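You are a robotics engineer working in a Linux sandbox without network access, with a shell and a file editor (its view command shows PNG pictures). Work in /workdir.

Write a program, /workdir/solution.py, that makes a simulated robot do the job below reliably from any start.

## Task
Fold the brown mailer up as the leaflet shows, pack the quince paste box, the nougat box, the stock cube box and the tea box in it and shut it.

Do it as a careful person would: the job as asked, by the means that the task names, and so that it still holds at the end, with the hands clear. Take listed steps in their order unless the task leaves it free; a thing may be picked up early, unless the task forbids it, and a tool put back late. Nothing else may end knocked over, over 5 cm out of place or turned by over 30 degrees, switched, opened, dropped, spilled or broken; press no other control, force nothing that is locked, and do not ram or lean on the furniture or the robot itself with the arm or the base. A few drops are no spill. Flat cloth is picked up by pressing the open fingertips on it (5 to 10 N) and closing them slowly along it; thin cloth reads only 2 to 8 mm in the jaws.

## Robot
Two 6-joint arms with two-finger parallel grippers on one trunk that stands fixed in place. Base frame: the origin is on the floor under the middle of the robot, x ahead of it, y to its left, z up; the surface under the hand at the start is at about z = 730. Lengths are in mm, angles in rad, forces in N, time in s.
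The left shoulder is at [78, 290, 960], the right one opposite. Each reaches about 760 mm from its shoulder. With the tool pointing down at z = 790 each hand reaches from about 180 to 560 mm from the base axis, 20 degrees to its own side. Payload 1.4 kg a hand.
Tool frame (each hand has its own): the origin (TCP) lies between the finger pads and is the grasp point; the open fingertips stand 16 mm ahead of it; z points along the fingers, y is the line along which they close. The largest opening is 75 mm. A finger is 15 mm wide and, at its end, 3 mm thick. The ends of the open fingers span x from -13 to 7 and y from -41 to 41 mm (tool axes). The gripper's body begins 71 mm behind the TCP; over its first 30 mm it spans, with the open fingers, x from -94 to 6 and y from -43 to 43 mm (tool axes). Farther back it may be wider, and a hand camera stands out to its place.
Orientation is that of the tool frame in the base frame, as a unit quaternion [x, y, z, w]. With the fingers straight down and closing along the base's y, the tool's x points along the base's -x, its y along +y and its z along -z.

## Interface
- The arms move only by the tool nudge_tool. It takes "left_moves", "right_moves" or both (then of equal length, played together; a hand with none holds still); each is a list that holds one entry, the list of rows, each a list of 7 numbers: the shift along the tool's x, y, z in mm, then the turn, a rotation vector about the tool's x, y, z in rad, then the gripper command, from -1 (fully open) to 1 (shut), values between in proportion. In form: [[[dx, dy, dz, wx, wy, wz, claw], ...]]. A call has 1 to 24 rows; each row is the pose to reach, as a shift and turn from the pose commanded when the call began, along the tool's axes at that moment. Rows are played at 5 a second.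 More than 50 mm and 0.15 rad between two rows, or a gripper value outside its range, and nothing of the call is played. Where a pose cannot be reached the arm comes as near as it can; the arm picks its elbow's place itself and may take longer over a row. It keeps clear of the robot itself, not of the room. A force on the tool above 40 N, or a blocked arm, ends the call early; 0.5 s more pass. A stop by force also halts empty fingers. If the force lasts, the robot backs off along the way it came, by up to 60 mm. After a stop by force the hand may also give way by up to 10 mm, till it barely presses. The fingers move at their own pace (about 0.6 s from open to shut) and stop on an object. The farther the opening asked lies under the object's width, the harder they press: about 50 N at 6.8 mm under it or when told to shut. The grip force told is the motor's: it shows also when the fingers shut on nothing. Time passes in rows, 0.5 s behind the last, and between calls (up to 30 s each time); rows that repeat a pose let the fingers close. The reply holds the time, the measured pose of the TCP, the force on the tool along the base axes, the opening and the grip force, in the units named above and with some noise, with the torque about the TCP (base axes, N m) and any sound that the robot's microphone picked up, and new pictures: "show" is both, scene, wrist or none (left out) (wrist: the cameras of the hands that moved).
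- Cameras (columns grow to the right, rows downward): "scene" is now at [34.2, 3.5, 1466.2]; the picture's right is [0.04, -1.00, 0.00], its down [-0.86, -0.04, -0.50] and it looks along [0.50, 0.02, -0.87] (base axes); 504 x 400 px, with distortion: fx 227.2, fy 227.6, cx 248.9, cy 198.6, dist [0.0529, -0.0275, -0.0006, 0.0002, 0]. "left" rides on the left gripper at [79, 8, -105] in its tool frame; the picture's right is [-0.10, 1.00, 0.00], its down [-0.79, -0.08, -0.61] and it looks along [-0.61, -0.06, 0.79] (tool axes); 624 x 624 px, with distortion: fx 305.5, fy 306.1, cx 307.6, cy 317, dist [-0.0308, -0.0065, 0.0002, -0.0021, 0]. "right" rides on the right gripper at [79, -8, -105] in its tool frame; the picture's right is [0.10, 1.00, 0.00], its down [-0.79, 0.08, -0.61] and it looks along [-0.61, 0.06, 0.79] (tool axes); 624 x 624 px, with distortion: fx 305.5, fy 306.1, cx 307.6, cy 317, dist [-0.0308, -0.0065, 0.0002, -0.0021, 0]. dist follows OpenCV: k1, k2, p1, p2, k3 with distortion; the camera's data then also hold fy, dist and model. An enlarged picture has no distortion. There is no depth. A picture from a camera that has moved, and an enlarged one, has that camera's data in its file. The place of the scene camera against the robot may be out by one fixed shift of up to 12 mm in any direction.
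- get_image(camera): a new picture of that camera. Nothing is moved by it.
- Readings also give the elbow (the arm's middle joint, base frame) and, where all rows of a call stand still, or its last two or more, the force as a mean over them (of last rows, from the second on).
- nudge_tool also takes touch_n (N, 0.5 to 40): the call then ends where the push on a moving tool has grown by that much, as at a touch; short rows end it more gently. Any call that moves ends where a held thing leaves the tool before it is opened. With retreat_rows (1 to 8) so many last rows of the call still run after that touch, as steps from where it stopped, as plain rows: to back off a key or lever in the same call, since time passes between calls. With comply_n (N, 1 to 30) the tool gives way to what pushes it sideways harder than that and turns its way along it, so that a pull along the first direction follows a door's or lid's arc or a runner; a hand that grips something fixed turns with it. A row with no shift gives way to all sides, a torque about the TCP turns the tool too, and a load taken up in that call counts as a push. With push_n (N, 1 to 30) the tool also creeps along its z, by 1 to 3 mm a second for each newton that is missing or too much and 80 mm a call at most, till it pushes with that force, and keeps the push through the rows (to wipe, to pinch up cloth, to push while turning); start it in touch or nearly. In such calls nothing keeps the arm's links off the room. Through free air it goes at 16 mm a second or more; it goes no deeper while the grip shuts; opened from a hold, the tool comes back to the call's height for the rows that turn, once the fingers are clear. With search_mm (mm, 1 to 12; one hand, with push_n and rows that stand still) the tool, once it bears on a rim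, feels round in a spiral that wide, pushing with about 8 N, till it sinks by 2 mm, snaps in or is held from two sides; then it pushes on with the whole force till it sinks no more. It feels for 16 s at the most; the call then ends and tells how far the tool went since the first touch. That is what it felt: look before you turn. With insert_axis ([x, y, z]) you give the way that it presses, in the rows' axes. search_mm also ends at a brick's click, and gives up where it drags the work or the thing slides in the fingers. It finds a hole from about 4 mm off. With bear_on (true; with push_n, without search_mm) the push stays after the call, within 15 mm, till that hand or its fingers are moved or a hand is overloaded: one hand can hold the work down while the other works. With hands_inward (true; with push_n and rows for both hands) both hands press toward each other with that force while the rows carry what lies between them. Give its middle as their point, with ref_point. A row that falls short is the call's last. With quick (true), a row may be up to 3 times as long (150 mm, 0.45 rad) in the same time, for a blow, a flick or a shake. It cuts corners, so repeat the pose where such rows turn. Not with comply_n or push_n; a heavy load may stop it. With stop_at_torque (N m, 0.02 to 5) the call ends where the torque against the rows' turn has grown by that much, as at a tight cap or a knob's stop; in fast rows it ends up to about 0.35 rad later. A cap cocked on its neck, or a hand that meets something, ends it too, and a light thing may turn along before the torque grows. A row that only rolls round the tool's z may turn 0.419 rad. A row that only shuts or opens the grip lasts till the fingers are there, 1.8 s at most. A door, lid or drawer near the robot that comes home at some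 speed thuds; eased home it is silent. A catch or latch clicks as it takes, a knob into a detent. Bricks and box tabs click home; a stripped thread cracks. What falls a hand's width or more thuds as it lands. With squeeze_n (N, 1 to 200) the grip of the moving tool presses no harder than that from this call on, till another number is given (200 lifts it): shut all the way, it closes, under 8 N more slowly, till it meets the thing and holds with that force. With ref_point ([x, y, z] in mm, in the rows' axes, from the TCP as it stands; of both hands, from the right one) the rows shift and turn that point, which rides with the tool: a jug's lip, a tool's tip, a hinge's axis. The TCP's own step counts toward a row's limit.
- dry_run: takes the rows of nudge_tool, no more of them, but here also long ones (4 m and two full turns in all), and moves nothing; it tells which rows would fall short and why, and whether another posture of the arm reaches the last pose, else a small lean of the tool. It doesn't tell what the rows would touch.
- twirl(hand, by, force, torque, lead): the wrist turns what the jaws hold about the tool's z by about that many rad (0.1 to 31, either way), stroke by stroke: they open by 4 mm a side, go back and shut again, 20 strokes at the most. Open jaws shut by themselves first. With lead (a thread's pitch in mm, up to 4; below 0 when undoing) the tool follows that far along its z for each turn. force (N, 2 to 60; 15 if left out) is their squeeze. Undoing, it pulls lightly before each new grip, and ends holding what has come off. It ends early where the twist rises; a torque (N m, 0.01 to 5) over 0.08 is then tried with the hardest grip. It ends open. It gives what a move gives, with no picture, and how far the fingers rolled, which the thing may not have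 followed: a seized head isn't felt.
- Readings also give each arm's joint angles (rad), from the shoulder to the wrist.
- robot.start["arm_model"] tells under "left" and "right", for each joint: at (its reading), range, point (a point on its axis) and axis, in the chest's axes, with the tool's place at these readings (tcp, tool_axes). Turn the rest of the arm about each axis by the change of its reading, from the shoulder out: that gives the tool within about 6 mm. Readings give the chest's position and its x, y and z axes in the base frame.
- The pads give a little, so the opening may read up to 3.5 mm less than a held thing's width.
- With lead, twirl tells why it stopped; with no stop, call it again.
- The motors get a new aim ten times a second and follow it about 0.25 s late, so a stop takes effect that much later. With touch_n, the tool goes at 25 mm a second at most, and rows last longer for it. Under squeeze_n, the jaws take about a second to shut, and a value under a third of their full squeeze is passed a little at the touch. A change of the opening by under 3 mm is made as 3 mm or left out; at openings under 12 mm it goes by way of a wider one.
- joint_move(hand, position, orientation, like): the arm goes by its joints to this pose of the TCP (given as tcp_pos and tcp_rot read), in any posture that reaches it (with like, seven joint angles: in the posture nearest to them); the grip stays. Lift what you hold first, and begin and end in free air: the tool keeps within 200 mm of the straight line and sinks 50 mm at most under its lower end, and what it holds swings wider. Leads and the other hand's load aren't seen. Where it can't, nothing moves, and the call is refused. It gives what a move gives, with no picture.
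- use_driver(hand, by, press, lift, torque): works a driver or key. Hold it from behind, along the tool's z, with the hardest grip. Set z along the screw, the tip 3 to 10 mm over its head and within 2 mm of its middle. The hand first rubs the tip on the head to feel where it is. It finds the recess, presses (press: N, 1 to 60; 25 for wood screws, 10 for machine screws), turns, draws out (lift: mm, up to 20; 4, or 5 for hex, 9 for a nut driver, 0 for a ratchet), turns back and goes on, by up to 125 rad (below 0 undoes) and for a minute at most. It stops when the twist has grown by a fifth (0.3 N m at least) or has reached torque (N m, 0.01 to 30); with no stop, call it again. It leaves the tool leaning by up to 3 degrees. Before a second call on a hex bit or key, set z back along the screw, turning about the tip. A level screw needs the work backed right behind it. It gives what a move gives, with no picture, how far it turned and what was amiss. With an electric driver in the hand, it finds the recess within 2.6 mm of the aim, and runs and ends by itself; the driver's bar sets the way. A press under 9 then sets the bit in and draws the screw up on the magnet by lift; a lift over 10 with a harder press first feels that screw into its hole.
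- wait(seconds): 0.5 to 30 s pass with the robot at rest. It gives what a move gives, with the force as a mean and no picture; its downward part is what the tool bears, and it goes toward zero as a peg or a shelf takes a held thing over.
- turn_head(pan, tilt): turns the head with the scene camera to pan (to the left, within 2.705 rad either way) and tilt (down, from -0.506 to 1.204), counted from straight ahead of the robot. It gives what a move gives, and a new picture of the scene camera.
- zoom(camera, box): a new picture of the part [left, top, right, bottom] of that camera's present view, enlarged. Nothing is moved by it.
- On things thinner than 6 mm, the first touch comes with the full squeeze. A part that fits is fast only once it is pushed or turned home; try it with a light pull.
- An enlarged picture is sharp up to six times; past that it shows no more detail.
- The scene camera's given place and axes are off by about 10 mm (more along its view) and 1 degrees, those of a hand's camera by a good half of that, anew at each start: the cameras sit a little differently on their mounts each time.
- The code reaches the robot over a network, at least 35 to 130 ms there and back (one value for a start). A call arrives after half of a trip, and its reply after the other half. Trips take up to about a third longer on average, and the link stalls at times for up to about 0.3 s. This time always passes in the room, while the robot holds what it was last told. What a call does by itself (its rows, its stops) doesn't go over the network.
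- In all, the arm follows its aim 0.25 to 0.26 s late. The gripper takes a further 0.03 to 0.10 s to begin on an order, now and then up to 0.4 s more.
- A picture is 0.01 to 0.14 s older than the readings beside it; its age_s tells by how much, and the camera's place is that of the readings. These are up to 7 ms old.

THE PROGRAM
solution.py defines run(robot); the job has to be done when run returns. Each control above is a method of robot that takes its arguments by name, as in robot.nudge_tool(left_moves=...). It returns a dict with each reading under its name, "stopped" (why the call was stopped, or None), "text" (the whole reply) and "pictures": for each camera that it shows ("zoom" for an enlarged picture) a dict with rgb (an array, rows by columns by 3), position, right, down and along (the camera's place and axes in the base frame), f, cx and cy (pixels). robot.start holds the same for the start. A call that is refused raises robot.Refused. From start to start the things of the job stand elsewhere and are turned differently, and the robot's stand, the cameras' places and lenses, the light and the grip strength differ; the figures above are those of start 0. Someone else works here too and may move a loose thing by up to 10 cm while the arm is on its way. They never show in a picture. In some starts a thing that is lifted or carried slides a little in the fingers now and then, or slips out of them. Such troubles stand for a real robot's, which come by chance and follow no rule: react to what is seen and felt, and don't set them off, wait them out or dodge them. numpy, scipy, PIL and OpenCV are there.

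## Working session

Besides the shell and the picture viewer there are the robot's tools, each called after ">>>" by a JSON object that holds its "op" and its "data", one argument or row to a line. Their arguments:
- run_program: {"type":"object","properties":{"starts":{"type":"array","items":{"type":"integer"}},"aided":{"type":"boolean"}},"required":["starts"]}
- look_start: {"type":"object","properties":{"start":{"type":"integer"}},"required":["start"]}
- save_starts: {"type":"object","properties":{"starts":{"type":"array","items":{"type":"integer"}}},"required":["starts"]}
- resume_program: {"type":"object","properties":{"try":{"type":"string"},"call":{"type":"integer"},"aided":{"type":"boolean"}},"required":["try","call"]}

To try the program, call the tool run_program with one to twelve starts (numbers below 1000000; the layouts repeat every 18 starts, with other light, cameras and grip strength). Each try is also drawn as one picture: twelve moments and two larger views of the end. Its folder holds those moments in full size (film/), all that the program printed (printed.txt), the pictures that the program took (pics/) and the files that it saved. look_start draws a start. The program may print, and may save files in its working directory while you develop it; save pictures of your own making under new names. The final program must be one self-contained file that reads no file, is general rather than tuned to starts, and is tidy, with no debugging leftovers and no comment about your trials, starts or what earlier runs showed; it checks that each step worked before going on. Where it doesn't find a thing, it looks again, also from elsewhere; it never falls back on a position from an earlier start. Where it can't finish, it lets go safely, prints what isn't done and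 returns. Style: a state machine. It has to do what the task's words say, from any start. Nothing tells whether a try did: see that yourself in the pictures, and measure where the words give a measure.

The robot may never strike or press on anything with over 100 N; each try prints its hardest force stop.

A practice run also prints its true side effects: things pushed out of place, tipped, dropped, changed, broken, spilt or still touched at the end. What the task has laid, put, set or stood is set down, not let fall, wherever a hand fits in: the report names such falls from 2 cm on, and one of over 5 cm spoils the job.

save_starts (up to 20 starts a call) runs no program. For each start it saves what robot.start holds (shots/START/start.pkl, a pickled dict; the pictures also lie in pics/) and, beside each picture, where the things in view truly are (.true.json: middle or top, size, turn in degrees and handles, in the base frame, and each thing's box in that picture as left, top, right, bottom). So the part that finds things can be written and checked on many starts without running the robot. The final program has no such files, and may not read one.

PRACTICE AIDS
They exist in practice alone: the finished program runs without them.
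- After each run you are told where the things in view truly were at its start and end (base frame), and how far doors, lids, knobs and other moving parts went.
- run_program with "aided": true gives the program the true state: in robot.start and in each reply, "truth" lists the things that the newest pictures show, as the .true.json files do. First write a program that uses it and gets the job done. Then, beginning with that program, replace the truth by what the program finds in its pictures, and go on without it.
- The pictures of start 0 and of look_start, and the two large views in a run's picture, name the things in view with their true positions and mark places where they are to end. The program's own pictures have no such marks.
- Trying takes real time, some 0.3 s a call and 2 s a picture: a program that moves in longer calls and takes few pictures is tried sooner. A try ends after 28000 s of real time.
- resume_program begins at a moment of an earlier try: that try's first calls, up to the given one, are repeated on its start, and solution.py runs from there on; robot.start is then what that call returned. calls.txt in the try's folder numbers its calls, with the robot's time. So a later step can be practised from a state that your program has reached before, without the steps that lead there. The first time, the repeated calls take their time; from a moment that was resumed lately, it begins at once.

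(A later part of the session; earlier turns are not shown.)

```bash
cd /workdir/dev; cat j_job.py
```

```text
# ---------------------------------------------------------------- the job

STATES = ("survey", "calibrate", "lay_out", "clear", "place", "lift", "walls", "prop", "ears", "raise_side", "roll_side", "catch_side",
          "squeeze_side", "lock_side", "pack", "wings", "tuck", "crease", "catch_lid", "shut", "recover")
PLACES = {"quince paste box": (-33, 4, 0), "tea box": (33, 4, 0),           # u, v and the height of the underside
          "stock cube box": (0, -8, 19), "nougat box": (0, -21, 19)}
WAY_IN = (((0, 0, 12),), ((0, -1, 34), (0, -8, 22), (0, -7, 15)))           # straight down, and round the box before it
CALIBRATION_POSES = ((-120, 60, 900, 0, 0, 0), (-30, 170, 850, 0, 0, 85), (-70, 190, 810, -90, 50, 0), (-160, 40, 820, -20, 45, 70),
                     (-60, -60, 830, -90, 15, -60), (-140, 0, 820, 0, 35, -50), (-30, 60, 840, -150, 25, 10), (-90, 20, 800, 0, 0, 20))
SIDE_SHAPES = ((0, 0, 0), (8, 41, 0), (50, 3, 3), (52, 46, 66), (90, 85, 95))      # outer wall, top and inner wall, left alone
LID_SHAPES = ((0, 0), (0, 43), (5, 92), (32, 95), (50, 95), (90, 100))             # lid and tuck
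MIDDLE = pose(None, (*BLANK_MIDDLE, 0))


def turn_of(base):
    return math.degrees(wrap(yaw_of(base) + math.pi / 2))


def hand_for(box):
    return "left" if box[1, 3] > 0 else "right"


class Job(Bench):
    """The states of the job; each does its step, checks it and gives the name of the next one."""

    def __init__(self, robot):
        super().__init__(robot)
        self.first = self.second = None             # the hands in the order in which they hold the front wall
        self.side = self.site = self.work_x = None  # the second hand's side, and where the mailer is worked on
        self.calibrated, self.locked = [], []
        self.missed = Counter()                     # the ways of sliding the blank that did not work
        self.failures, self.failed = Counter(), None

    # ---- getting ready

    def survey(self):
        rig = self.rig
        rig.anchor(*SIDE)
        rig.play(*[rig.track(hand).swing(park_pose(hand), 75).hold(2) for hand in SIDE])
        for _ in range(2):
            base, match = spot_blank(rig.look(TABLE_TOP))
            eye, self.base, share = settle_eye(rig.look(corners(base, {}), 40), base)
            if match > 0.6 and share > 0.6:
                break
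        else:
            raise Trouble("the flat mailer is not found")
        rig.eye = eye
        self.table = Table(rig.look(TABLE_TOP))
        return "calibrate"

    def calibrate(self):
        rig, hand = self.rig, next(hand for hand in SIDE if hand not in self.calibrated)
        side, views = SIDE[hand], []
        x, y = carry(self.base, MIDDLE[:3, 3])[:2]
        for dx, dy, z, azimuth, tilt, roll in CALIBRATION_POSES:
            goal = pose(tilted(side * azimuth, tilt, side * roll), (max(min(x, 440) + dx, 310), y + side * dy, z))
            if self.reachable(hand, goal, opening=75):
                rig.play(self.reach(hand, goal, 75).hold(2), show="wrist")
                views.append(rig.hand_view(hand))
                views[-1].poses = panel_poses(self.base, {})
        self.park(hand)
        if self.locate() > 3:
            return "calibrate"
        count, scatter = calibrate(rig.arms[hand], views)
        if count < 4 or scatter > 1.8 or np.abs(rig.arms[hand].errors / ERROR_SPREAD).max() > 4.5:
            rig.arms[hand].set_errors(np.zeros(22))
            raise Trouble(f"the {hand} hand's pictures do not agree with the mailer")
        rig.white[hand] = np.median([view.balance() for view in views], 0)
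        self.calibrated.append(hand)
        return "calibrate" if len(self.calibrated) < 2 else "lay_out"

    def lay_out(self):
        """Moves the head camera's place to where the arms say it is, and chooses where to work."""
        rig = self.rig
        drift = np.mean([arm.drift() for arm in rig.arms.values()], 0) * (1, 1, 0)
        for arm in rig.arms.values():
            arm.set_errors(arm.errors - np.r_[drift, np.zeros(19)])
        rig.eye, self.base = shifted(rig.eye, -drift), shifted(self.base, -drift)
        self.table = Table(rig.look(TABLE_TOP))
        self.work_x = max(425, self.table.near + 105)
        self.side = 1 if turn_of(self.base) < 0 else -1
        self.first, self.second = ("left", "right")[::self.side]
        sites = [standing(x, 155 * self.side, -105 * self.side) for x in np.arange(self.work_x - 15, 365, -5)]
        self.site = next((site for site in sites if self.table.before_leaflet(corners(site, {})) > 30), sites[-1])
        return "clear"

    def packing_grasp(self, name, hand, box, spare=0):
        """The grasp by which a box that lies so can be taken up to be packed, or None."""
        grasps = [flat_pose(0, 0, turn, 0) @ box_grasp(name, 31, 13 if PLACES[name][2] else 15) for turn in (0, math.pi)]
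        return next((G for G in grasps if self.reachable(hand, box @ G, shifted(box @ G, UP * 45), opening=75, spare=spare)), None)

    def out_of_the_way(self, name, box, spare=4):
        """Whether a box that lies so is clear of all the folding and can be packed from there."""
        balls, hand = box_balls(name, box), hand_for(box)
        swept = np.linspace(*[carry(T, MIDDLE[:3, 3]) for T in (self.base, self.site)], 8)
        return (np.abs(balls[:, 1]).min() > 395 and room_between(balls, np.c_[swept, np.full(8, 240)]) > 10
                and all(room_between(balls, box_balls(other, T)) > 30 for other, T in self.boxes.items() if other != name)
                and self.table.within(balls) > 25 and self.packing_grasp(name, hand, box, spare) is not None)

    def places_aside(self, name, hand):
        places = (flat_pose(x, y * SIDE[hand], 0, TABLE + BOXES[name][2] / 2) for y in (435, 420, 465, 495) for x in range(320, 570, 15))
        return (place for place in places if self.out_of_the_way(name, place, 10))

    def plan_clearing(self, name, hand, box):
        """A grasp on the box and a place aside to put it, or None."""
        arm, others = self.rig.arms[hand], [box_balls(other, T) for other, T in self.boxes.items() if other != name]

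        def possible(T):
            return self.reachable(hand, T, shifted(T, UP * 45), opening=75)

        def clear_of_others(T):
            balls = arm.balls(arm.solve(T)[0], BOXES[name][1] + 20)
            return all(room_between(balls, other) > -3 for other in others)

        turns = [flat_pose(0, 0, turn, 0) for turn in (0, math.pi)]
        grasps = [turn @ box_grasp(name, tilt) for tilt in (0, 15, -15, 30, -30, 42, -42, 52) for turn in turns]
        grasps = [grasp for grasp in grasps if possible(box @ grasp) and clear_of_others(box @ grasp)]
        return next(((grasp, place @ turn) for place in self.places_aside(name, hand) if grasps for grasp in grasps for turn in turns
                     if possible(place @ turn @ grasp)), None)

    def put_aside(self, name):
        """Moves a box out of the way, or, if it cannot be taken up where it lies, toward there."""
        rig, hand, plan = self.rig, hand_for(self.boxes[name]), []
        if not self.plan_clearing(name, hand, self.boxes[name]):
            place = next(self.places_aside(name, hand), pose(None, (420, 420 * SIDE[hand], 0)))
            self.drag(name, hand, place[:3, 3])
            return

        def choose_grasp(box):
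            plan[:] = self.plan_clearing(name, hand, box) or ()
            if not plan:
                raise Trouble(f"no grasp is found on the {name}")
            return plan[0]

        self.pick(name, hand, choose_grasp)
        grasp, place = plan
        rig.play(self.reach(hand, shifted(place @ grasp, UP * 35), rig.arms[hand].opening), carrying=True)
        self.set_down(hand, place @ grasp)
        rig.play(rig.track(hand).hold(3, min(75, BOXES[name][1] + 24)).line(shifted(place @ grasp, UP * 45)))
        self.boxes[name] = place
        self.park(hand)

    def clear(self):
        for name in BOXES:
            self.find_box(name)
        astray = {name: box for name, box in self.boxes.items() if not self.out_of_the_way(name, box)}
        if not astray:
            return "place"
        self.put_aside(next((name for name, box in astray.items() if self.plan_clearing(name, hand_for(box), box)), min(astray)))
        return "clear"

    def plan_sliding(self):
        """The hand, the side and the slot by which the blank can be slid farthest toward its site, and its poses on the way."""
        turn = wrap(yaw_of(self.site) - yaw_of(self.base))
        goal = self.site @ MIDDLE @ flat_pose(0, 0, np.clip(turn, -0.12, 0.12), 0)      # the fingertip has play in the slot
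        distance, angle = gap(self.base @ MIDDLE, goal)
        way = [blend(self.base @ MIDDLE, goal, share) @ inv(MIDDLE) for share in np.linspace(0, 1, 3 + int(max(distance, 120 * angle) / 24))]
        for i, base in list(enumerate(way))[1:]:
            while self.table.before_leaflet(corners(base, {})) < 22:
                way[i] = base = shifted(base, (-5, 0, 0))
        best = (0,)
        for hand, side, v, lean, flip in itertools.product(SIDE, (1, -1), (29.5, -29.5), (1, -1), (1, -1)):
            arm, keys = self.rig.arms[hand], [Frame(base, side).pose(slot_key(v, lean, flip)) for base in way]
            if self.reachable(hand, shifted(keys[0], UP * 50), keys[0], opening=14):
                q, steps = arm.solve(keys[0])[0], 0
                for key in keys[1:]:
                    raised = arm.solve(shifted(key, UP * 50), q)[1]
                    q, miss = arm.solve(key, q)
                    if max(miss, raised) > 1 or q[2] < BENT + 0.1 or body_room(arm.balls(q, 14)) < 25:
                        break
                    steps += 1
                best = max(best, (steps / 2 ** self.missed[hand, side, (v, lean, flip)], steps, v, lean, hand, side, flip))
        if not best[0]:
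            raise Trouble("no way is found to slide the flat mailer")
        _, steps, v, lean, hand, side, flip = best
        return hand, side, (v, lean, flip), way[:steps + 1]

    def place(self):
        self.locate()
        distance, angle = gap(self.base, self.site)
        if max(distance / 18, angle / 0.07) < 1 + self.missed.total() / 5:
            return "lift"
        hand, side, slot, way = self.plan_sliding()
        self.rig.play(self.reach(hand, slot_key(*slot, w=50), 14, self.frame(hand, side)))
        if not self.undisturbed():
            return "place"
        track = self.track(hand, side).line(slot_key(*slot, w=9), step=12).hold(2).line(slot_key(*slot), step=3).press(-3 * UP, 2)
        track.line(slot_key(*slot, du=-6), slot_key(*slot, du=6), slot_key(*slot), step=3).hold(2)
        keys, track.frame = [Frame(base, side).pose(slot_key(*slot)) for base in way], Frame()
        for A, B in zip(keys, keys[1:]):
            track.line(B, step=6, turn=0.05, force=1.5 * unit(B[:3, 3] - A[:3, 3] + 1e-6) - 3 * UP)
        self.rig.play(track.hold(2).press(SLACK, 2).line(shifted(keys[-1], UP * 50), step=15))
        self.base = way[-1]
        self.park(hand)
        self.locate()
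        if gap(self.base @ MIDDLE, way[-1] @ MIDDLE)[0] > 0.6 * gap(way[0] @ MIDDLE, way[-1] @ MIDDLE)[0] + 5:
            self.missed[hand, side, slot] += 1
        return "place"

    # ---- back wall and front wall

    def lift(self):
        """One hand pins the back wall; the other pushes the front edge toward it till the base rises, and so creases it."""
        rig, hand = self.rig, self.first
        track = self.approach(self.second, back_pin(70), 0, self.side)
        rig.play(track.line(back_pin(11), step=15).hold(1).line(back_pin(2.6), step=3).press((0, -5, -16)).hold(1))
        if self.angles.get("base", 0) > 12:
            return "walls"

        def arc(tilt, r=165):
            return front_edge(56.5 - r * cosd(tilt), r * sind(tilt))

        track = self.approach(hand, front_edge(-123, 50), 50, self.side)
        track.line(front_edge(-119, 6), step=12).line(front_edge(-119, 0), step=3).hold(1).line(front_edge(-104, 0), step=3).hold(1)
        track.line(front_edge(-109, 0), force=(0, 4, -1)).press((0, 10, -1), 2).hold(1)
        for tilt in np.arange(2.5, 71, 2.5):
            track.line(arc(tilt), force=base_load(tilt, 10, min(2, tilt / 7.5)))
        track.hold(2).line(arc(55), force=base_load(55, 5, 0), step=10).line(arc(40, 170), force=SLACK, step=10)
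        rig.play(track.line(arc(40, 240)))
        self.angles["base"] = 20
        self.locate("base")
        if self.angles["base"] < 12:
            raise Trouble("the base has not risen")
        return "walls"

    def walls(self):
        """Rolls the base over the back wall to crease that, lays it down again and creases the front wall."""
        rig, hand, pin, side = self.rig, self.first, self.second, self.side
        start = self.angles["base"] + 1
        track = self.reach(hand, front_grip(start + 2, 0, 75, start + 2), 36, self.frame(hand, side))
        rig.play(track.hold(1).line(front_grip(start, 0, 24, start), step=12).hold(1).hold(4, 0))
        self.check_pinch(hand, "front wall")

        def roll(tilts, load):
            track = self.track(hand, side)
            for tilt in tilts:
                track.line(front_grip(tilt, 0, 24, tilt), step=12, force=front_load(tilt, base_load(tilt, *load(tilt))))
            return track.hold(1)

        def creasing(tilt):
            return min(10, tilt / 9, 21 - tilt / 10), 2.7

        rig.play(roll(np.linspace(start + 4, 92, 8), creasing), self.track(pin, side).press((0, -3, -9), 10))
        self.angles["base"] = 92
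        rig.play(self.track(pin, side).press((0, 0, -4), 1).line(shifted(back_pin(6), (0, 20, 0)), step=10, force=SLACK)
                 .line(shifted(back_pin(33), (0, 140, 0))))
        self.park(pin)
        rig.play(roll((102, 115, 128, 138), creasing).press(front_load(138, (0, -4, -13))).hold(1))
        track = roll(range(130, 79, -10), lambda tilt: ((tilt - 80) / 7.5, (tilt - 80) / 30))
        for tilt in range(70, -1, -10):
            moment = min(300, (80 - tilt) * 13)
            track.line(front_grip(80, 0, 24, tilt), step=12, force=front_load(80, -(2 + moment / 113 / max(cosd(tilt), 0.5)) * UP, moment))
        track.hold(1)
        for angle, moment in ((100, 300), (112, 300), (120, 300), (90, 130)):
            track.line(front_grip(angle, 0), force=front_load(angle, -6 * UP, moment)).hold(2)
        rig.play(track)
        self.check_pinch(hand, "front wall")
        self.hold, self.angles = Hold(hand, side, 0, 24), {"front": 90, "back": 65}
        self.locate("back", "lid")
        if self.angles["back"] < 52:
            raise Trouble("the back wall does not stay up")
        return "prop"

    def prop(self):
        """Bends a back ear backward as a leg, so that the mailer stands while the hands change over."""
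        rig, hand, side = self.rig, self.second, self.side
        turned = [standing(self.base[0, 3], 130 * side, -60 * side), standing(self.work_x + 15, 110 * side, -35 * side)]
< truncated lines 270-328 >
...self.track(hand).line(side_pose(20, 26), step=8), self.holding(angle).press(front_load(angle, -13 * UP, 80)).hold(1))
        self.angles.update({hand + " outer": 14, hand + " top": 6, hand + " inner": 6})
        self.locate(hand + " outer", hand + " inner", "back", "lid")
        track = self.track(hand)
        for outer in range(25, 91, 5):
            track.line(side_pose(outer, outer + min(14, outer - 19)), force=1.9 * side_push(outer + 20))
        rig.play(track.hold(1))
        rig.play(self.holding(88 if self.locked else 86, 13, 200).hold(1))
        self.angles.update({hand + " outer": 89, hand + " top": 7, hand + " inner": 6, hand + " front ear": 90, hand + " back ear": 90})
        self.locate("back", "lid")
        return "roll_side"

    def roll_side(self):
        """Rolls the inner wall over the ears, till the fingers stand astride the double wall."""
        track = self.track(self.side_hand())
        for inner, opening in ((120, 0), (135, 10), (150, 24), (165, 36), (180, 36)):
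            track.line(side_pose(90, inner, opening), opening=opening, step=6, force=7.5 * side_push(inner))
        track.hold(1)
        for opening, w, down, clear in ((36, 53, 10, 8), (33, 46, 9, 4), (29, 36, 6, 0)):
            track.line(shifted(side_fork(opening, w), clear * U), opening=opening, force=-down * UP, step=4).hold(2)
        self.rig.play(track)
        return "squeeze_side"

    def catch_side(self):
        raise Trouble("todo")

    def squeeze_side(self):
        """Squeezes the double wall, in small steps for a light grip, and strokes the inner wall down, its tabs into their slots."""
        rig, hand = self.rig, self.side_hand()
        rig.play(self.track(hand).line(side_fork(25, 27, 4), opening=25, force=SLACK, step=8).hold(2))
        for openings in ((22, 19, 16, 13), (19, 16, 13, 10)):
            for opening in openings if rig.clicks < 2 else ():
                rig.play(self.track(hand).hold(2, opening).line(side_fork(opening, 24, 7), step=8).hold(1))
            if rig.clicks < 2:
                rig.play(self.track(hand).press((9, 0, 0), 2).press((9, 1.5, -10), 2).press((9, 3.3, -22), 8).hold(1).press(SLACK))
        rig.play(self.track(hand).hold(3, 30).line(side_fork(26, 75)))
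        return "lock_side"

    def lock_side(self):
        """Presses on the double wall, each time nearer to its inner edge, till the fingertips pass inside it."""
        rig, hand, way, presses = self.rig, self.side_hand(), np.array([-0.1, 0.15, -1]), 0
        for u in range(96, 80, -3):
            rig.play(self.track(hand).line(side_top(u, 72), opening=0).hold(3))
            rig.correct(hand, 0.8)
            rig.play(self.track(hand).line(side_top(u, 68)).hold(2).line(side_top(u, 60), step=3, force=6 * way).hold(2))
            track, on_wall = self.track(hand), rig.lag(hand)[2] > -7
            if on_wall:
                track.press(14 * way, 2).hold(1).press(22 * way, 2).hold(3)
            rig.play(track.press(SLACK).line(side_top(u, 80)))
            presses += on_wall
            if presses and not on_wall:
                break
        if rig.clicks < 2 and not (presses > 1 and self.failures["lock_side"]):
            raise Trouble(f"the {hand} side wall has not clicked")
        self.angles.update({hand + " outer": 90, hand + " top": 89, hand + " inner": 91, "back": 88})
        self.locked.append(hand)
        self.park(hand)
        if len(self.locked) == 2:
            self.bring(self.packing_site("left"))
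        self.let_go(87)
        self.locate("back", "lid")
        return "ears" if len(self.locked) < 2 else "pack"

    # ---- packing

    def packing_site(self, hand):
        """Where the mailer stands for this hand to lay a box lengthwise: turned so that the wrist passes the lid."""
        return standing(self.work_x, 0, 27 * SIDE[hand])

    def push_back(self, hand, tool):
        """With the front finger, pushes the box just laid in back against the back wall."""
        def finger(v, roll):
            R = rot(U * math.radians(roll)) @ (inv(self.base) @ tool)[:3, :3]
            return touching(R, (7, -np.sign(R[1, 1]) * 27.5, 16), (0, v, 28))

        track = self.track(hand, 1).line(finger(-35, 13), step=5)
        for v in range(-30, 13, 6):
            track.line(finger(v, np.interp(v, (-35, 0), (13, 25))))
        self.rig.play(track.hold(2).line(finger(-2, 25), step=5).line(shifted(finger(-2, 25), (0, -20, 70)), step=12))

    def pack(self):
        rig, name = self.rig, next((name for name in PLACES if name not in self.packed), None)
        if name is None:
            return "wings"
        self.find_box(name)
        hand, (u, v, w) = hand_for(self.boxes[name]), PLACES[name]
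        self.locate("lid")
        if self.packing_grasp(name, hand, self.boxes[name], 2) is None:
            self.put_aside(name)
            return "pack"
        distance, angle = gap(self.base, self.packing_site(hand))
        if (w and angle > 0.12) or distance > 30:
            self.take_hold(hand)
            self.bring(self.packing_site(hand))
            self.let_go(89)
            self.locate("lid")

        def choose_grasp(box):
            grasp = self.packing_grasp(name, hand, box)
            if grasp is None:
                raise Trouble(f"no grasp is found on the {name}")
            return grasp

        grasp = self.pick(name, hand, choose_grasp)
        tail = (-SIDE[hand] * U if w else slope(0))
        place = flat_pose(u, v, 0 if w else math.pi / 2, HALF + w + BOXES[name][2] / 2)
        place = max((place @ flat_pose(0, 0, turn, 0) for turn in (0, math.pi)), key=lambda T: -(T @ grasp)[:3, 2] @ tail)
        for _ in range(3):
            rig.play(self.reach(hand, shifted(self.base @ place @ grasp, UP * (72 - w)), rig.arms[hand].opening).hold(1), carrying=True)
            self.check_grip(hand, name)
            if self.undisturbed():
                break
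        tool = self.base @ place @ grasp
        rig.play(rig.track(hand).line(shifted(tool, UP * (72 - w)), step=8), carrying=True)
        self.set_down(hand, tool, np.array(WAY_IN[name == "nougat box"]) @ self.base[:3, :3].T)
        rig.play(rig.track(hand).hold(3, BOXES[name][1] + 5))
        if name == "stock cube box":
            self.push_back(hand, tool)
            place = shifted(place, (0, 36, 0))
        else:
            rig.play(rig.track(hand).line(shifted(tool, UP * (75 - w)), step=12))
        self.packed[name] = place
        self.park(hand)
        self.locate("lid")
        if box_shown(rig.look(corners(self.base, self.angles)), name, self.base @ place) < 0.5:
            raise Trouble(f"the {name} does not lie in its place")
        return "pack"

    # ---- shutting

    def wings(self):
        rig, hand = self.rig, next((hand for hand in SIDE if not self.angles.get(hand + " wing")), None)
        if hand is None:
            return "tuck"
        self.take_hold(OTHER[hand])
        site = standing(self.work_x - 12, 0, 0)
        if gap(self.base, site)[0] > 12 or gap(self.base, site)[1] > 0.06:
            self.bring(site)
        rig.play(self.holding(89, 10, 250).hold(1))
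        self.locate("lid")
        start = wing_pose(0, off=20)
        track = self.approach(hand, shifted(start, (55, 0, 25)), 50).line(start, step=15)
        for angle in range(0, 121, 12):
            push = min(3.6, angle / 6)
            track.line(wing_pose(angle, give=2 * push * cosd(angle)), force=push * wing_push(angle), step=8)
        for angle, opening, push in ((130, 38, 3), (142, 28, 2), (152, 20, 1), (159, 15, 0)):
            track.line(wing_pose(angle, opening, 1.5), opening=opening, force=push * wing_push(110), step=5).hold(1)
        rig.play(track.hold(3))
        track, pressed = self.track(hand).line(wing_pose(130, 42), opening=42, step=8), rig.width(hand) < 20
        rig.play(track.line(wing_pose(90, 58, 9), opening=58, step=10).hold(1).line(shifted(wing_pose(90, 58, 9), (60, 0, 25))))
        self.angles[hand + " wing"] = 90
        self.park(hand)
        self.let_go(89)
        self.locate("lid")
        if not pressed or self.still_shows(hand + " wing", 0, 30, 55):
            self.angles[hand + " wing"] = 0
            raise Trouble(f"the {hand} wing is not folded")
        return "wings"

    def tuck(self):
        rig, hand = self.rig, "right"
        rig.play(self.approach(hand, tuck_pinch(0, 75), 40).line(tuck_pinch(0), step=12).hold(1).hold(4, 0))
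        self.check_pinch(hand, "tuck flap")
        track = self.track(hand).press(tuck_load(0, 0, 4), 2)
        for tuck in range(8, 89, 8):
            track.line(tuck_pinch(tuck), force=tuck_load(tuck, min(220, tuck * 20), 4, min(2.2, tuck / 10)))
        track.hold(2)
        for tuck in (76, 65, 54, 44):
            track.line(tuck_pinch(tuck), force=tuck_load(tuck, (tuck - 44) * 5, (tuck - 44) / 11))
        rig.play(track.hold(3, 40).line(tuck_pinch(44, 75)))
        self.angles["tuck"] = 43
        return "crease"

    def crease(self):
        """Presses the tuck flat on the lid and, holding both, creases the lid."""
        rig, hand = self.rig, "right"
        start, opening, _ = corner_press(0, 43, 44, 8, 8)
        track = self.approach(hand, shifted(start, UP * 20), opening).line(start, step=10)
        steps = [(1, 45, 44, 8), (6, 50, 44, 8), (11, 56, 44, 8), (14, 62, 44, 8), (16, 68, 44, 8), (17, 74, 43, 7), (17, 80, 42, 6),
                 (17, 86, 41, 4), (16, 92, 40), (15, 98, 39), (14, 104, 38), (13, 110, 37), (11, 118, 37)]
        for step in steps + [(8, tuck, 37) for tuck in (126, 134, 142, 150)]:
            T, opening, load = corner_press(*step)
            track.line(T, opening=opening, step=5, force=load)
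        track.hold(2).line(lid_pinch(12, 14), opening=14, step=3, force=-3 * UP).hold(1)
        rig.play(track.line(lid_pinch(12, 7), opening=7, step=3).hold(2, 5))
        if not 4 < rig.width(hand) < 9:
            raise Trouble("the tuck is not folded on the lid")
        track = self.track(hand)
        for lid in (18, 26, 34, 42, 50, 57, 62):
            down = min(5, 236 / (76 * sind(lid)))
            track.line(lid_pinch(lid, 7), force=(0, 0, -down, 236 - down * 76 * sind(lid), 0, 0), step=8)
        track.hold(2)
        for lid in (54, 46, 38, 32):
            track.line(lid_pinch(lid, 7), force=(30 - lid) / 10 * UP, step=8)
        rig.play(track)
        self.angles.update(lid=32, tuck=172)
        return "shut"

    def see_lid(self, shapes):
        """From above, the lid hardly changes the mailer's outline: a hand's camera looks at it from the side."""
        self.rig.play(self.reach("right", LID_VIEW, 75, self.frame("right")).hold(2), show="wrist")
        view = self.rig.hand_view("right")
        self.park("right")
        fits = [fit_mailer(view, self.base, {**self.angles, **shape}, ("lid",)) for shape in shapes]
        self.angles = max(fits, key=lambda fit: agreement(view, *fit[:2]) + 0.2 * fit[2])[1]

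    def catch_lid(self):
        raise Trouble("todo")

    def shut(self):
        """Guides the tuck in behind the front wall and holds the lid down till it has settled."""
        rig, hand = self.rig, "right"
        track = self.track(hand)
        steps = [(33, 150, 34), (33, 135, 36), (33, 120, 39)] + [(lid, 112) for lid in (33, 38, 43, 48, 53, 58, 61, 64, 67, 70)]
        for step in steps:
            T, opening, load = corner_cradle(*step)
            track.line(T, opening=opening, force=load, step=5)
        track.hold(1)
        for lid, pitch, down in ((72, 65, 4), (74, 80, 4), (78, 95, 5), (83, 100, 6), (90, 100, 8)):
            track.line(lid_press(lid, pitch), opening=55, step=4, force=-down * UP).hold(2)
        rig.play(track)
        rig.rest(30)
        rig.play(self.track(hand).press(SLACK).line(shifted(lid_press(90, 100), UP * 15), step=4).line(shifted(lid_press(90, 100), UP * 110)))
        self.angles.update(lid=60, tuck=100)
        self.see_lid([{"lid": lid} for lid in (35, 55, 75, 90)])
        if self.angles["lid"] < 84:
            raise Trouble("the lid does not stay shut")
        return "done"

    # ---- after a step has failed

    def stop_work(self, keep_hold=False):
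        """Takes the force off both hands and frees them, the one that holds the front wall last."""
        rig = self.rig
        rig.rest(0.5)
        rig.anchor(*SIDE)
        rig.take_over()
        holder = self.hold.hand if self.hold else self.first or "left"
        self.free(OTHER[holder])
        if not (keep_hold and self.hold and self.pinches(holder)):
            self.free(holder)

    def recover(self):
        """Frees the hands, sees what shape the mailer has and gives the state to go on from."""
        stage = STATES.index(self.failed)
        self.stop_work(keep_hold=STATES.index("prop") <= stage <= STATES.index("lock_side"))
        if stage <= STATES.index("place"):
            if self.failed != "survey":
                self.locate()
            return self.failed
        if stage <= STATES.index("prop"):
            return self.recover_walls()
        if stage <= STATES.index("lock_side"):
            return self.recover_side()
        if stage <= STATES.index("wings"):
            self.locate("lid")
            return self.failed
        return self.recover_lid()

    def recover_walls(self):
        if self.hold:
            self.locate("back", "lid")
            return "prop"
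        leg = self.second + " back ear"
        lying = [{"base": base, "back": 0, "front": front, leg: 0} for base, front in ((0, 0), (20, 0), (45, 0), (65, 0), (65, 62))]
        upright = [{"base": -3, "back": 66, "front": front, leg: ear} for front, ear in ((0, 0), (62, 0), (62, -70))]
        self.recognise(lying + upright, "base", "back")
        if self.angles["back"] < 30:
            self.angles["back"] = 0
            if self.angles["base"] > 12:
                return "lift"
            self.angles = {}
            return "clear"
        if self.angles[leg]:
            return "ears"
        self.take_hold(self.first)
        return "prop"

    def recover_side(self):
        if len(self.locked) == 2:
            if self.hold:
                self.let_go(87)
            self.locate("back", "lid")
            return "pack"
        hand = self.side_hand()
        names = [hand + name for name in (" outer", " top", " inner")]
        self.recognise([dict(zip(names, shape)) for shape in SIDE_SHAPES], names[0], "back", "lid")
        if self.angles[names[0]] < 15:
            if self.hold:
                self.let_go(87 if self.locked else 62)
            return "ears"
        if not self.hold:
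            self.take_hold(OTHER[hand])
        self.rig.play(self.holding(88, 13, 200).hold(1))
        self.locate(names[0], "back", "lid")
        return "catch_side"

    def recover_lid(self):
        self.recognise([{"lid": lid, "tuck": tuck} for lid, tuck in LID_SHAPES], "lid")
        return "tuck" if self.angles["tuck"] < 30 else "crease" if self.angles["lid"] < 20 else "catch_lid"
```

```bash
cd /workdir/dev; sed -n 268,330p j_job.py; cat k_run.py
```

```text
        rig, hand, side = self.rig, self.second, self.side
        turned = [standing(self.base[0, 3], 130 * side, -60 * side), standing(self.work_x + 15, 110 * side, -35 * side)]
        self.bring(*turned)
        rig.play(self.holding(60, 10).hold(1))
        self.angles["front"] = 62
        self.locate("back", "lid")
        start = prop_pose(0, -20)
        track = self.approach(hand, shifted(start, (35, 0, 45)), 0).line(start, step=15)
        for angle in np.linspace(0, -140, 11):
            track.line(prop_pose(angle), force=-min(1.8, -angle / 11) * wing_push(angle))
        track.hold(2)
        for angle in (-120, -100, -80, -60, -45):
            track.line(prop_pose(angle), force=-max(0, (-angle - 65) / 35) * wing_push(angle))
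        rig.play(track.line(shifted(prop_pose(-45), (35, 0, 45))))
        self.angles.update({hand + " back ear": -70, "back": 69})
        self.park(hand)
        self.let_go(62)
        self.angles["base"] = -3
        self.locate("base", "back", "lid")
        return "ears"

    # ---- ears and side walls

    def side_hand(self):
        """The hand whose side of the mailer is to be folded next."""
        return self.second if self.locked else self.first

    def fold_ear(self, hand, end):
        name, wall = (hand + " back ear", self.angles["back"]) if end > 0 else (hand + " front ear", 89)
        first, last = self.angles.get(name, 0), 175 if end > 0 else 152
        start = ear_pose(end, wall, first, 24)
        track = self.approach(hand, shifted(start, (55, 0, 55)), 0).line(start, step=15)
        for angle in np.linspace(first, last, int((last - first) / 15) + 1):
            track.line(ear_pose(end, wall, angle), force=min(1.8, (angle - first) / 11) * ear_push(end, wall, angle))
        track.hold(2)
        for angle in (135, 115, 95, 75, 60):
            track.line(ear_pose(end, wall, angle), force=max(0, (angle - 85) / 40) * ear_push(end, wall, angle))
        self.rig.play(track.line(shifted(ear_pose(end, wall, 60), (55, 0, 55))))
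        self.angles[name] = 80

    def ears(self):
        hand = self.side_hand()
        self.take_hold(OTHER[hand])
        self.bring(standing(self.work_x, 0, -8 * self.side * len(self.locked)))
        self.angles["back"] = 88 if self.locked else 80
        self.rig.play(self.holding(89, 11, 120).hold(1))
        self.locate("back", "lid")
        for end in (1, -1):
            self.fold_ear(hand, end)
        self.locate("back", "lid")
        return "raise_side"

    def raise_side(self):
        """The holding hand lifts the mailer so that a finger gets under the side wall, which then raises it."""
        rig, hand = self.rig, self.side_hand()
        rig.clicks, (angle, lift) = 0, (87, 34) if self.locked else (82, 36)
        under = shifted(side_pose(0, 0), UP * 12)
        track = self.reach(hand, shifted(under, (55, 0, 30)), 0, self.frame(hand)).line(shifted(under, (50, 0, 0)), step=15)
        rig.play(track, self.holding(angle + 3, lift=lift))
        rig.play(self.track(hand).line(under, step=12).hold(1))
        rig.play(self.track(hand).line(side_pose(20, 26), step=8), self.holding(angle).press(front_load(angle, -13 * UP, 80)).hold(1))
        self.angles.update({hand + " outer": 14, hand + " top": 6, hand + " inner": 6})
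        self.locate(hand + " outer", hand + " inner", "back", "lid")


def work(job, state):
    visits = Counter()
    while state != "done":
        visits[state] += 1
        try:
            if visits[state] > 20:
                raise Trouble("the step does not come to an end")
            state = getattr(job, state)()
        except (Trouble, job.rig.robot.Refused, ValueError) as trouble:
            print(f"{state}: {trouble}")
            job.failures[state] += 1
            job.failed = job.failed if state == "recover" else state
            if job.failures[state] > 4:
                return give_up(job)
            state = "recover"
    print("The mailer is folded, packed and shut.")


def give_up(job):
    for _ in range(2):
        try:
            job.stop_work()
            break
        except (Trouble, job.rig.robot.Refused, ValueError) as trouble:
            print(f"letting go: {trouble}")
    print(f"Not done: the step '{job.failed}' and those after it.")


def run(robot):
    work(Job(robot), "survey")
```

```bash
cd /workdir/dev; cat h_poses.py
```

```text
# ---------------------------------------------------------------- tool poses on the mailer
# All are in the mailer's axes u, v, w and for work from its right side; angles are in degrees.

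U = np.array([1.0, 0.0, 0.0])
TIP = (0, 0, 16)
SLACK = (0, 0, 0)


def touching(R, point, place):
    """The tool pose with orientation R that puts this point of the tool at the place."""
    return pose(R, np.array(place, float) - R @ np.array(point, float))


def tilted(azimuth, tilt, roll=0.0):
    """The tool pointing down, tilted toward the azimuth and then rolled about its own z."""
    return rot(np.array([sind(azimuth), -cosd(azimuth), 0]) * math.radians(tilt)) @ DOWN @ rot([0, 0, math.radians(roll)])


def facing(d, lean):
    """The tool pointing against the direction d, its tail and its camera leaning to the right."""
    return axes(-d * cosd(lean) - U * sind(lean), x=U)


def from_side(pitch, yaw):
    """The tool coming from the right, pitched down, its tail swung toward the front by yaw, its camera in front."""
    return axes(np.array([-cosd(pitch), 0, -sind(pitch)]), x=np.array([0, -1.0, 0])) @ rot([0, -math.radians(yaw), 0])


def slope(angle):
    """The direction that rises toward the front by this angle."""
    return np.array([0, -cosd(angle), sind(angle)])


def swung(angle, r, off):
    """A point r along a flap that is folded by the angle and off behind it: how far out and how far in it lies."""
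    return r * cosd(angle) + off * sind(angle), r * sind(angle) - off * cosd(angle)


def slot_key(v, lean, flip, du=0.0, w=-0.4):
    """One fingertip in a slot of the base."""
    R = axes(np.array([lean * sind(9), 0, -cosd(9)]), x=np.array([0, -flip, 0.0]))
    return touching(R, (0, -np.sign(R[2, 1]) * 8.4, 16), (91.7 + du, v, w))


def back_pin(w):
    """The shut fingertips over the flat back wall."""
    return touching(facing(slope(138), 0), TIP, (25, 75, w))


def front_edge(v, w):
    """One fingertip against the edge of the flat front wall."""
    R = facing(slope(80), 0)
    return touching(R, (0, -np.sign(R[2, 1]) * 25, 16), (35, v, w))


def front_grip(angle, u, r=24, tilt=0):
    """The front wall pinched r from its crease; the angles of the wall and the base count from the table."""
    return touching(facing(slope(angle), 27), TIP, np.array([u, 56.5, 0]) + 113 * slope(tilt) + r * slope(angle))


def front_load(angle, force, moment=0, r=24):
    """The load at the pinch that brings this force and this folding moment to the front crease."""
    return np.r_[force, np.cross(-r * slope(angle), force) - moment * U]


def base_load(tilt, inward, lifting):
    """The force along the tilted base, toward the back crease, and across it."""
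    return lifting * slope(tilt + 90) - inward * slope(tilt)


def prop_pose(angle, off=-6.5):
    """The shut fingertips on the inside of the back ear, to bend it backward."""
    out, inward = swung(angle, 44, off)
    R = from_side(37, np.interp(-angle, (60, 140), (0, -25)))
    return touching(R, (0, 0, 14), (95 + out, 60 - inward, np.interp(-angle, (10, 60), (7.5, 14))))


def ear_pose(end, wall, angle, off=6.5):
    """The shut fingertips on the outside of an ear of the back wall (end 1) or the front wall (end -1)."""
    out, inward = swung(angle, np.interp(angle, (-30, 20), (44, 38)), off)
    if end > 0:
        R = from_side(np.interp(angle, (-60, 0), (40, 44)), np.interp(angle, (0, 150), (2, 35)))
    else:
        R = from_side(np.interp(angle, (0, 90), (50, 70)), np.interp(angle, (0, 150), (10, 25)))
    return touching(R, (0, 0, 14), (95 + out, end * (56.5 + 24 * cosd(wall) - inward * sind(wall)), 24 * sind(wall) + inward * cosd(wall)))


def ear_push(end, wall, angle):
    return np.array([-sind(angle), -end * cosd(angle) * sind(wall), cosd(angle) * cosd(wall)])


def inner_finger(R, opening):
    """The tip of that finger which is nearer to the middle of the mailer, or the upper one."""
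    return 0, -np.sign(R[0, 1]) * (opening / 2 + 1.5), 15


def side_pose(outer, inner, opening=0):
    """One fingertip behind the inner wall; the angles of the outer and the inner wall count from flat."""
    out, up = swung(inner, np.interp(outer, (20, 70), (30, 16)), 3.5)
    u = 98.2 + 57.2 * cosd(outer) + 6.8 * cosd((outer + inner) / 2) + out
    w = 57.2 * sind(outer) + 6.8 * sind((outer + inner) / 2) + up
    R = from_side(np.clip(inner - 40, 35, 90), np.interp(inner, (0, 120), (10, 27)))
    return touching(R, inner_finger(R, opening), (u, -12, w))


def side_push(inner):
    return np.array([-sind(inner), 0, cosd(inner)])


def side_fork(opening, w, tilt=0):
    """The fingers astride the side wall, the outer one against its top; tilted, the inner one leads at its foot."""
    return touching(from_side(90 + tilt, 27 - 0.7 * tilt), TIP, (100.5 - opening / 2 + (57 - w) * sind(tilt), -12, w))


def side_top(u, w):
    """The shut fingertips over the double wall."""
    return touching(from_side(90, 27), TIP, (u, 0, w))


def wing_pose(angle, opening=50, off=3.5, give=0.0):
    """The front fingertip behind a wing of the upright lid, the other one behind the lid."""
    R = rot([0, 0, -math.radians(3)]) @ axes(np.array([-cosd(25), 0, -sind(25)]), x=-UP)
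    out, inward = swung(angle, 36, off)
    return touching(R, (0, -np.sign(R[1, 1]) * (opening / 2 + 1.5), 15), (87.1 + out, 56.5 - give - inward, 115))


def wing_push(angle):
    return np.array([-sind(angle), -cosd(angle), 0])


def on_lid(lid, back, off=HALF):
    """A point of the lid, so far back from the tuck's crease and off its middle plane; at angle 0 it is upright."""
    return np.array([0, 56.5, 57.3]) + (109.5 - back) * slope(90 - lid) + off * slope(180 - lid)


def on_tuck(lid, tuck, r, off=HALF):
    """A point of the tuck, r from its crease and off its middle plane."""
    return on_lid(lid, 0, 0) + r * slope(90 - lid - tuck) + off * slope(180 - lid - tuck)


def tuck_pinch(tuck, r=29):
    lid = -tuck / 22
    u = 5 + (r - 29) * math.tan(math.radians(27))
    return touching(facing(slope(90 - lid - tuck), 27), TIP, on_tuck(lid, tuck, r, 0) + u * U)


def tuck_load(tuck, moment, down, backward=0.0):
    return np.r_[0, backward, -down, np.cross(-29 * slope(90 - tuck), -down * UP) + moment * U]


def spanning(near, far):
    """The pose that puts the fingertips on these two points, and its opening."""
    y = unit(far - near)
    return touching(facing(np.array([0, -y[2], y[1]]), 33), (4, 0, 16), (near + far) / 2), np.linalg.norm(far - near)


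def springing(angle, peak):
    """The share of its full moment with which a crease pushes back at this angle, once it was folded to the peak."""
    return np.clip((angle - 0.57 * peak + 6) / (0.43 * peak + 6), 0, 1)


def corner_load(lid, tuck, near, far, on_near, on_far):
    """The load of two fingertips that press on the tuck and on the lid with these forces."""
    near_push, far_push = -on_near * slope(180 - lid - tuck), -on_far * slope(180 - lid)
    return np.r_[near_push + far_push, np.cross((near - far) / 2, near_push - far_push)]


def corner_press(lid, tuck, r, clear=0, off=0):
    """Pose, opening and load with one fingertip on the tuck and the other level with it, behind the lid or clear of it."""
    near, back = on_tuck(lid, tuck, r, HALF + off), min(66, -r * cosd(lid + tuck) / cosd(lid))
    far = on_lid(lid, back)
    far += (0, (far[2] - near[2]) * math.tan(math.radians(lid)) + clear, near[2] - far[2])
    on_near = 220 / r * springing(tuck, 86)
    on_far = 0 if clear else max(0, min(240, 17 * lid) - on_near * (r + 109.5 * cosd(tuck))) / (109.5 - back)
    load = corner_load(lid, tuck, near, far, on_near, on_far)
    if clear:
        far[1] = max(far[1], near[1] + 46)
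    return *spanning(near, far), load


def lid_pinch(lid, opening):
    """The lid and the tuck, folded flat on it, between the fingertips."""
    return spanning(on_lid(lid, 33, HALF - opening), on_lid(lid, 33))[0]


def corner_cradle(lid, tuck, back=40):
    """Pose, opening and load with one fingertip on the tuck and one on the lid, both folded farther before."""
    near, far = on_tuck(lid, tuck, 34), on_lid(lid, back)
    on_near = 220 / 34 * springing(tuck, 168)
    on_far = max(0, 236 * springing(lid, 62) - on_near * (34 + 109.5 * cosd(tuck))) / (109.5 - back)
    return *spanning(near, far), corner_load(lid, tuck, near, far, on_near, on_far)


def lid_press(lid, pitch):
    """One fingertip on the lid, the other one swung round it by pitch."""
    far = on_lid(lid, 40)
    return spanning(far - 55 * slope(90 + pitch), far)[0]


LID_VIEW = touching(facing(UP, 42), TIP, (140, -10, 165))


def box_grasp(name, tilt, depth=14):
    """In the box's axes: the fingers across the box, the tail and the camera leaning toward -x by tilt."""
    R = rot([0, -math.radians(tilt), 0]) @ DOWN
    return touching(R, TIP, (4 * sind(tilt), 0, BOXES[name][2] / 2 - depth + 6 * abs(sind(tilt))))
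```

```bash
cd /workdir/dev; cat i_bench.py
```

```text
# ---------------------------------------------------------------- knowing where things are, and free ways between them

TABLE_TOP = [(x, y, TABLE) for x in (150, 800) for y in (-650, 650)]
Hold = namedtuple("Hold", "hand side u r")          # a pinch on the front wall


def park_pose(hand):
    return pose(DOWN, (290, 470 * SIDE[hand], 960))


class Bench:
    """The things on the table as last seen, and moves of the hands among them."""

    def __init__(self, robot):
        self.rig, self.table = Rig(robot), None
        self.base, self.angles = None, {}           # the mailer's pose and the angles of its panels
        self.boxes, self.packed = {}, {}            # poses of the boxes on the table, and of those in the mailer in its axes
        self.loose, self.hold = (), None            # the panels whose angles may change by themselves
        self.taken_at = None                        # the pose of the tool where it last took up a box

    def frame(self, hand, side=None):
        """The mailer's axes for a hand that works from its own side, or from this one."""
        return Frame(self.base, side or -SIDE[hand])

    def track(self, hand, side=None):
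        return self.rig.track(hand, self.frame(hand, side))

    def locate(self, *loose):
        """Finds the mailer and the angles of the loose panels anew; gives how far it is from where it was thought."""
        view, self.loose = self.rig.look(corners(self.base, self.angles), 15), loose
        found = fit_mailer(view, self.base, self.angles, loose)
        if found[2] < 0.72:
            view = self.rig.look(corners(self.base, self.angles), 110)
            rough = spot_mailer(view, self.base, self.angles) if self.angles else spot_blank(self.rig.look(TABLE_TOP))[0]
            view = self.rig.look(corners(rough, self.angles), 15)
            found = max(found, fit_mailer(view, rough, self.angles, loose), key=lambda fit: fit[2])
        if found[2] < 0.45:
            raise Trouble("the mailer is not seen as it should be")
        before = corners(self.base, self.angles)
        distance = np.linalg.norm(corners(found[0], self.angles) - before, axis=1).mean()
        self.base, self.angles = found[:2]
        if self.hold:
            frame = self.frame(self.hold.hand, self.hold.side)
            self.hold = self.hold._replace(u=carry(inv(frame.origin) @ self.rig.where(self.hold.hand), TIP)[0])
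        return distance

    def recognise(self, shapes, *loose):
        """Finds the mailer in that one of the shapes (changes to its angles) which agrees best with the picture."""
        shapes = [{**self.angles, **shape} for shape in shapes]
        view = self.rig.look(np.concatenate([corners(self.base, shape) for shape in shapes]), 100)
        fits = [fit_mailer(view, base, shape, loose) for shape in shapes for base in (self.base, spot_mailer(view, self.base, shape))]
        self.base, self.angles, _ = max(fits, key=lambda fit: agreement(view, *fit[:2]) + 0.2 * fit[2])
        self.locate(*loose)

    def undisturbed(self):
        """Whether the mailer still stands where it was seen; if not, it is found anew."""
        before = self.base, self.angles, self.hold
        if self.locate(*self.loose) > 6:
            return False
        self.base, self.angles, self.hold = before
        return True

    def still_shows(self, panel, *angles):
        """Whether the panel shows at one of these angles instead of the one it should have."""
        view = self.rig.look(corners(self.base, {**self.angles, panel: angles[0]}), 25)
        return max(card_shown(view, self.base, self.angles, panel, angle) for angle in angles) > 0.6

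    def find_box(self, name):
        """Finds a box on the table: from the head, and failing that with the hand cameras from either side."""
        near = spot_box(self.rig.look(TABLE_TOP), name)
        box = None if near is None else fit_box(self.rig.look(near, 75), name, near)
        for hand, y in (("left", 200), ("right", -200), ("left", 430), ("right", -430)):
            if box is None:
                self.rig.play(self.reach(hand, pose(tilted(0, 30), (330, y, 980)), 75).hold(2), show="wrist")
                view = self.rig.hand_view(hand)
                near = spot_box(view, name)
                box = None if near is None else fit_box(view, name, near)
                self.park(hand)
        if box is None:
            raise Trouble(f"the {name} is not found")
        self.boxes[name] = box

    def room(self, arm, q, opening):
        """The clearance of an arm at these joints from all that is known to stand about."""
        balls, other = arm.balls(q, opening), self.rig.arms[OTHER[arm.hand]]
        boxes = {**self.boxes, **{name: self.base @ box for name, box in self.packed.items()}}
        return min(body_room(balls), (balls[:, 2] - balls[:, 3]).min() - TABLE,
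                   room_between(balls, other.balls(other.q, other.opening)) - 10,
                   self.table.before_leaflet(balls, balls[:, 3]),
                   room_to_panels(balls, panel_poses(self.base, self.angles)),
                   *[room_between(balls, box_balls(name, box)) + 10 for name, box in boxes.items()])

    def reachable(self, hand, *poses, opening=0, spare=0):
        """Whether the hand reaches all these poses, clear of the robot and the leaflet."""
        arm = self.rig.arms[hand]
        for T in poses:
            q, miss = arm.solve(T)
            balls = arm.balls(q, opening)
            if miss > 1 or q[2] < BENT or body_room(balls) < 22 + spare or self.table.before_leaflet(balls, balls[:, 3]) < 5:
                return False
        return True

    def reach(self, hand, goal, opening, frame=Frame()):
        """A track through free air to the pose."""
        arm, goal = self.rig.arms[hand], frame.pose(goal)
        end, miss = arm.solve(goal)
        if miss > 3:
            raise Trouble(f"the {hand} hand cannot reach {goal[:3, 3].round()}")
        wide = max(opening, arm.opening)
        ends, known = [(q, self.room(arm, q, wide)) for q in (arm.q, end)], {}

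        def lack(a, b):
            """By how much the way between two postures comes too close to something."""
            key = a.tobytes() + b.tobytes()
            if key not in known:
                known[key] = max(min(25, *[room - 3 + 25 * np.abs(q - at).max() for at, room in ends]) - self.room(arm, q, wide)
                                 for q in np.linspace(a, b, 2 + int(np.abs(b - a).max() / 0.08))[1:])
            return known[key]

        def ways_off(q):
            T = arm.tool(q)
            steps = [UP * h + np.array([0, arm.side * y, 0]) - T[:3, 2] * back for h, y, back in
                     ((0, 0, 70), (90, 0, 0), (40, 90, 30), (170, 40, 0), (60, 190, 0))]
            return [[]] + [[arm.solve(shifted(T, d), q)[0]] for d in steps]

        aside = [[]] + [[arm.solve(pose(tilted(0, 25), (x, arm.side * y, z)))[0]] for x, y, z in ((300, 330, 930), (330, 180, 1020))]
        leaving, coming = ways_off(arm.q), ways_off(end)
        paths = [[arm.q, *a, *m, *b, end] for a in leaving for m in aside for b in coming]
        best = (np.inf, None)
        for path in sorted(paths, key=lambda p: (np.abs(np.diff(p, axis=0)) * (2, 2, 2, 1, 1, 0.5)).max(1).sum() + 0.05 * len(p)):
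            if all(lack(a, b) < best[0] for a, b in zip(path, path[1:])):
                best = max(lack(a, b) for a, b in zip(path, path[1:])), path
                if best[0] <= 0:
                    break
        if best[0] > 15:
            raise Trouble(f"the {hand} hand finds no free way to {goal[:3, 3].round()}")
        track, arm.trim = self.rig.track(hand, frame), np.zeros(6)
        for q in best[1][1:]:
            track.swing(q, opening)
        return track

    def approach(self, hand, goal, opening, side=None):
        """Brings the hand to a pose in the mailer's axes, and again if the mailer was moved meanwhile."""
        for _ in range(3):
            self.rig.play(self.reach(hand, goal, opening, self.frame(hand, side)))
            if self.hold or self.undisturbed():
                return self.track(hand, side)
        raise Trouble("the mailer does not stay where it is")

    def park(self, *hands):
        for hand in hands:
            self.rig.play(self.reach(hand, park_pose(hand), 75))

    def free(self, hand):
        """Takes a hand out of whatever it was doing and parks it; a box that it still holds goes back to where it lay."""
        rig, arm = self.rig, self.rig.arms[hand]
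        if len(arm.cargo) and rig.squeezes(hand):
            rig.play(self.reach(hand, shifted(self.taken_at, UP * 35), arm.opening), carrying=True)
            self.set_down(hand, self.taken_at)
        arm.cargo = np.zeros((0, 4))
        if self.hold and self.hold.hand == hand:
            self.hold = None
        if gap(arm.tool(), park_pose(hand))[0] > 40:
            track = rig.track(hand).hold(3, min(75, rig.width(hand) + 16) if rig.width(hand) > 1 else 0)
            backs = [shifted(arm.tool(), UP * up - arm.tool()[:3, 2] * back) for up, back in ((15, 60), (15, 30), (40, 0))]
            for back in [back for back in backs if self.reachable(hand, back)][:1]:
                track.line(back, step=12)
            rig.play(track)
        self.park(hand)

    def pinches(self, hand):
        return 1.0 < self.rig.width(hand) < 4.5

    def check_pinch(self, hand, what):
        if not self.pinches(hand):
            raise Trouble(f"the {hand} hand has missed the {what}")

    def holding(self, angle, down=0, moment=0, lift=0):
        """A track on which the holding hand keeps the front wall at this angle and presses the base down, or lifts it."""
        hand, side, u, r = self.hold
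        track = self.rig.track(hand, Frame(shifted(self.base, UP * lift), side))
        return track.line(front_grip(angle, u, r), force=front_load(angle, -down * UP, moment, r), step=8)

    def take_hold(self, hand):
        """Pinches the front wall on the hand's own side, above the boxes if there are any."""
        tilt, (u, r) = max(self.angles.get("base", 0), 0), (45, 41) if self.packed else (56, 24)
        angle = self.angles["front"] + self.angles.get("base", 0)
        track = self.approach(hand, front_grip(angle, u, 85, tilt), 30 if self.packed else 40)
        self.rig.play(track.line(front_grip(angle, u, r, tilt), step=12).hold(1).hold(4, 0))
        self.check_pinch(hand, "front wall")
        self.hold = Hold(hand, -SIDE[hand], u, r)
        self.rig.play(self.holding(89, 4, 100))
        self.angles.update(base=0, front=89)

    def let_go(self, angle):
        """Lets the front wall go at its resting angle and parks the hand."""
        hand, _, u, _ = self.hold
        self.rig.play(self.holding(angle).hold(3, 30).line(front_grip(angle, u, 90)))
        self.hold, self.angles["front"] = None, angle
        self.park(hand)

    def bring(self, *goals):
        """Takes the mailer through these poses by its front wall."""
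        hand, side, u, r = self.hold
        lift = UP * (3 if self.packed else 8)
        track = self.holding(89, lift=lift[2])
        for goal in goals:
            distance, angle = gap(self.base, goal)
            for share in np.linspace(0, 1, 2 + int(max(distance / 20, angle / 0.08)))[1:]:
                track.frame = Frame(shifted(blend(self.base, goal, share), lift), side)
                track.line(front_grip(89, u, r))
            self.base = goal
        track.frame = Frame(self.base, side)
        self.rig.play(track.hold(1).line(front_grip(89, u, r), step=4).hold(1))
        self.check_pinch(hand, "front wall")
        self.angles["front"] = 89

    def pick(self, name, hand, choose_grasp):
        """Lifts a box off the table, by the grasp in its axes that choose_grasp gives for its pose."""
        rig, width = self.rig, BOXES[name][1]
        for _ in range(3):
            box = self.boxes[name]
            grasp = choose_grasp(box)
            rig.play(self.reach(hand, shifted(box @ grasp, UP * 45), min(75, width + 28)).hold(2), show="wrist")
            seen = fit_box(rig.hand_view(hand), name, np.r_[box[:2, 3], TABLE])
            if seen is None:
                self.park(hand)
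                self.find_box(name)
                continue
            self.boxes[name] = seen = like(seen, box)
            if gap(seen, box)[0] < 12 and gap(seen, box)[1] < 0.15:
                break
        else:
            raise Trouble(f"the {name} is not where it was seen")
        rig.play(rig.track(hand).line(shifted(seen @ grasp, UP * 25), seen @ grasp, step=12).hold(1).hold(4, width - 7))
        self.check_grip(hand, name)
        del self.boxes[name]
        rig.arms[hand].cargo, self.taken_at = box_balls(name, inv(grasp)), seen @ grasp
        rig.play(rig.track(hand).line(shifted(seen @ grasp, UP * 35), step=15), carrying=True)
        return grasp

    def drag(self, name, hand, goal):
        """Draws a box some way toward a point, with the shut fingertips on its top."""
        top = carry(self.boxes[name], (0, 0, BOXES[name][2] / 2))
        way = np.r_[goal[:2] - top[:2], 0]
        way *= min(1, 80 / np.linalg.norm(way))
        outward = top - self.rig.arms[hand].points[0]
        starts = [touching(tilted(math.degrees(math.atan2(outward[1], outward[0])), tilt), TIP, top + UP * 5 * abs(sind(tilt)))
                  for tilt in (0, 25, -25, 45, -45, 58)]
        start = next((T for T in starts if self.reachable(hand, *[shifted(T, d + UP * h) for d in (0, way) for h in (0, 35)])), None)
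        if start is None:
            raise Trouble(f"the {name} is out of reach")
        track = self.reach(hand, shifted(start, UP * 35), 0).line(shifted(start, UP * 8), step=10).line(start, step=3).press(-5 * UP)
        self.rig.play(track.line(shifted(start, way), step=6).hold(2).press(SLACK).line(shifted(start, way + UP * 35)))
        self.boxes[name] = shifted(self.boxes[name], way)
        self.park(hand)

    def check_grip(self, hand, name):
        if not self.rig.squeezes(hand) or abs(self.rig.width(hand) - BOXES[name][1]) > 6.5:
            raise Trouble(f"the {name} is not between the fingers")

    def set_down(self, hand, tool, way=(12 * UP,)):
        """Lowers the carried box, by way of these shifts from it, till the tool has this pose."""
        first, *others = [shifted(tool, d) for d in way]
        self.rig.play(self.rig.track(hand).line(first, step=12).hold(1).line(*others, tool, step=4).hold(2), carrying=True)
        if self.rig.lag(hand)[2] > 10:
            raise Trouble("the box has landed on something")
        self.rig.arms[hand].cargo = np.zeros((0, 4))
```

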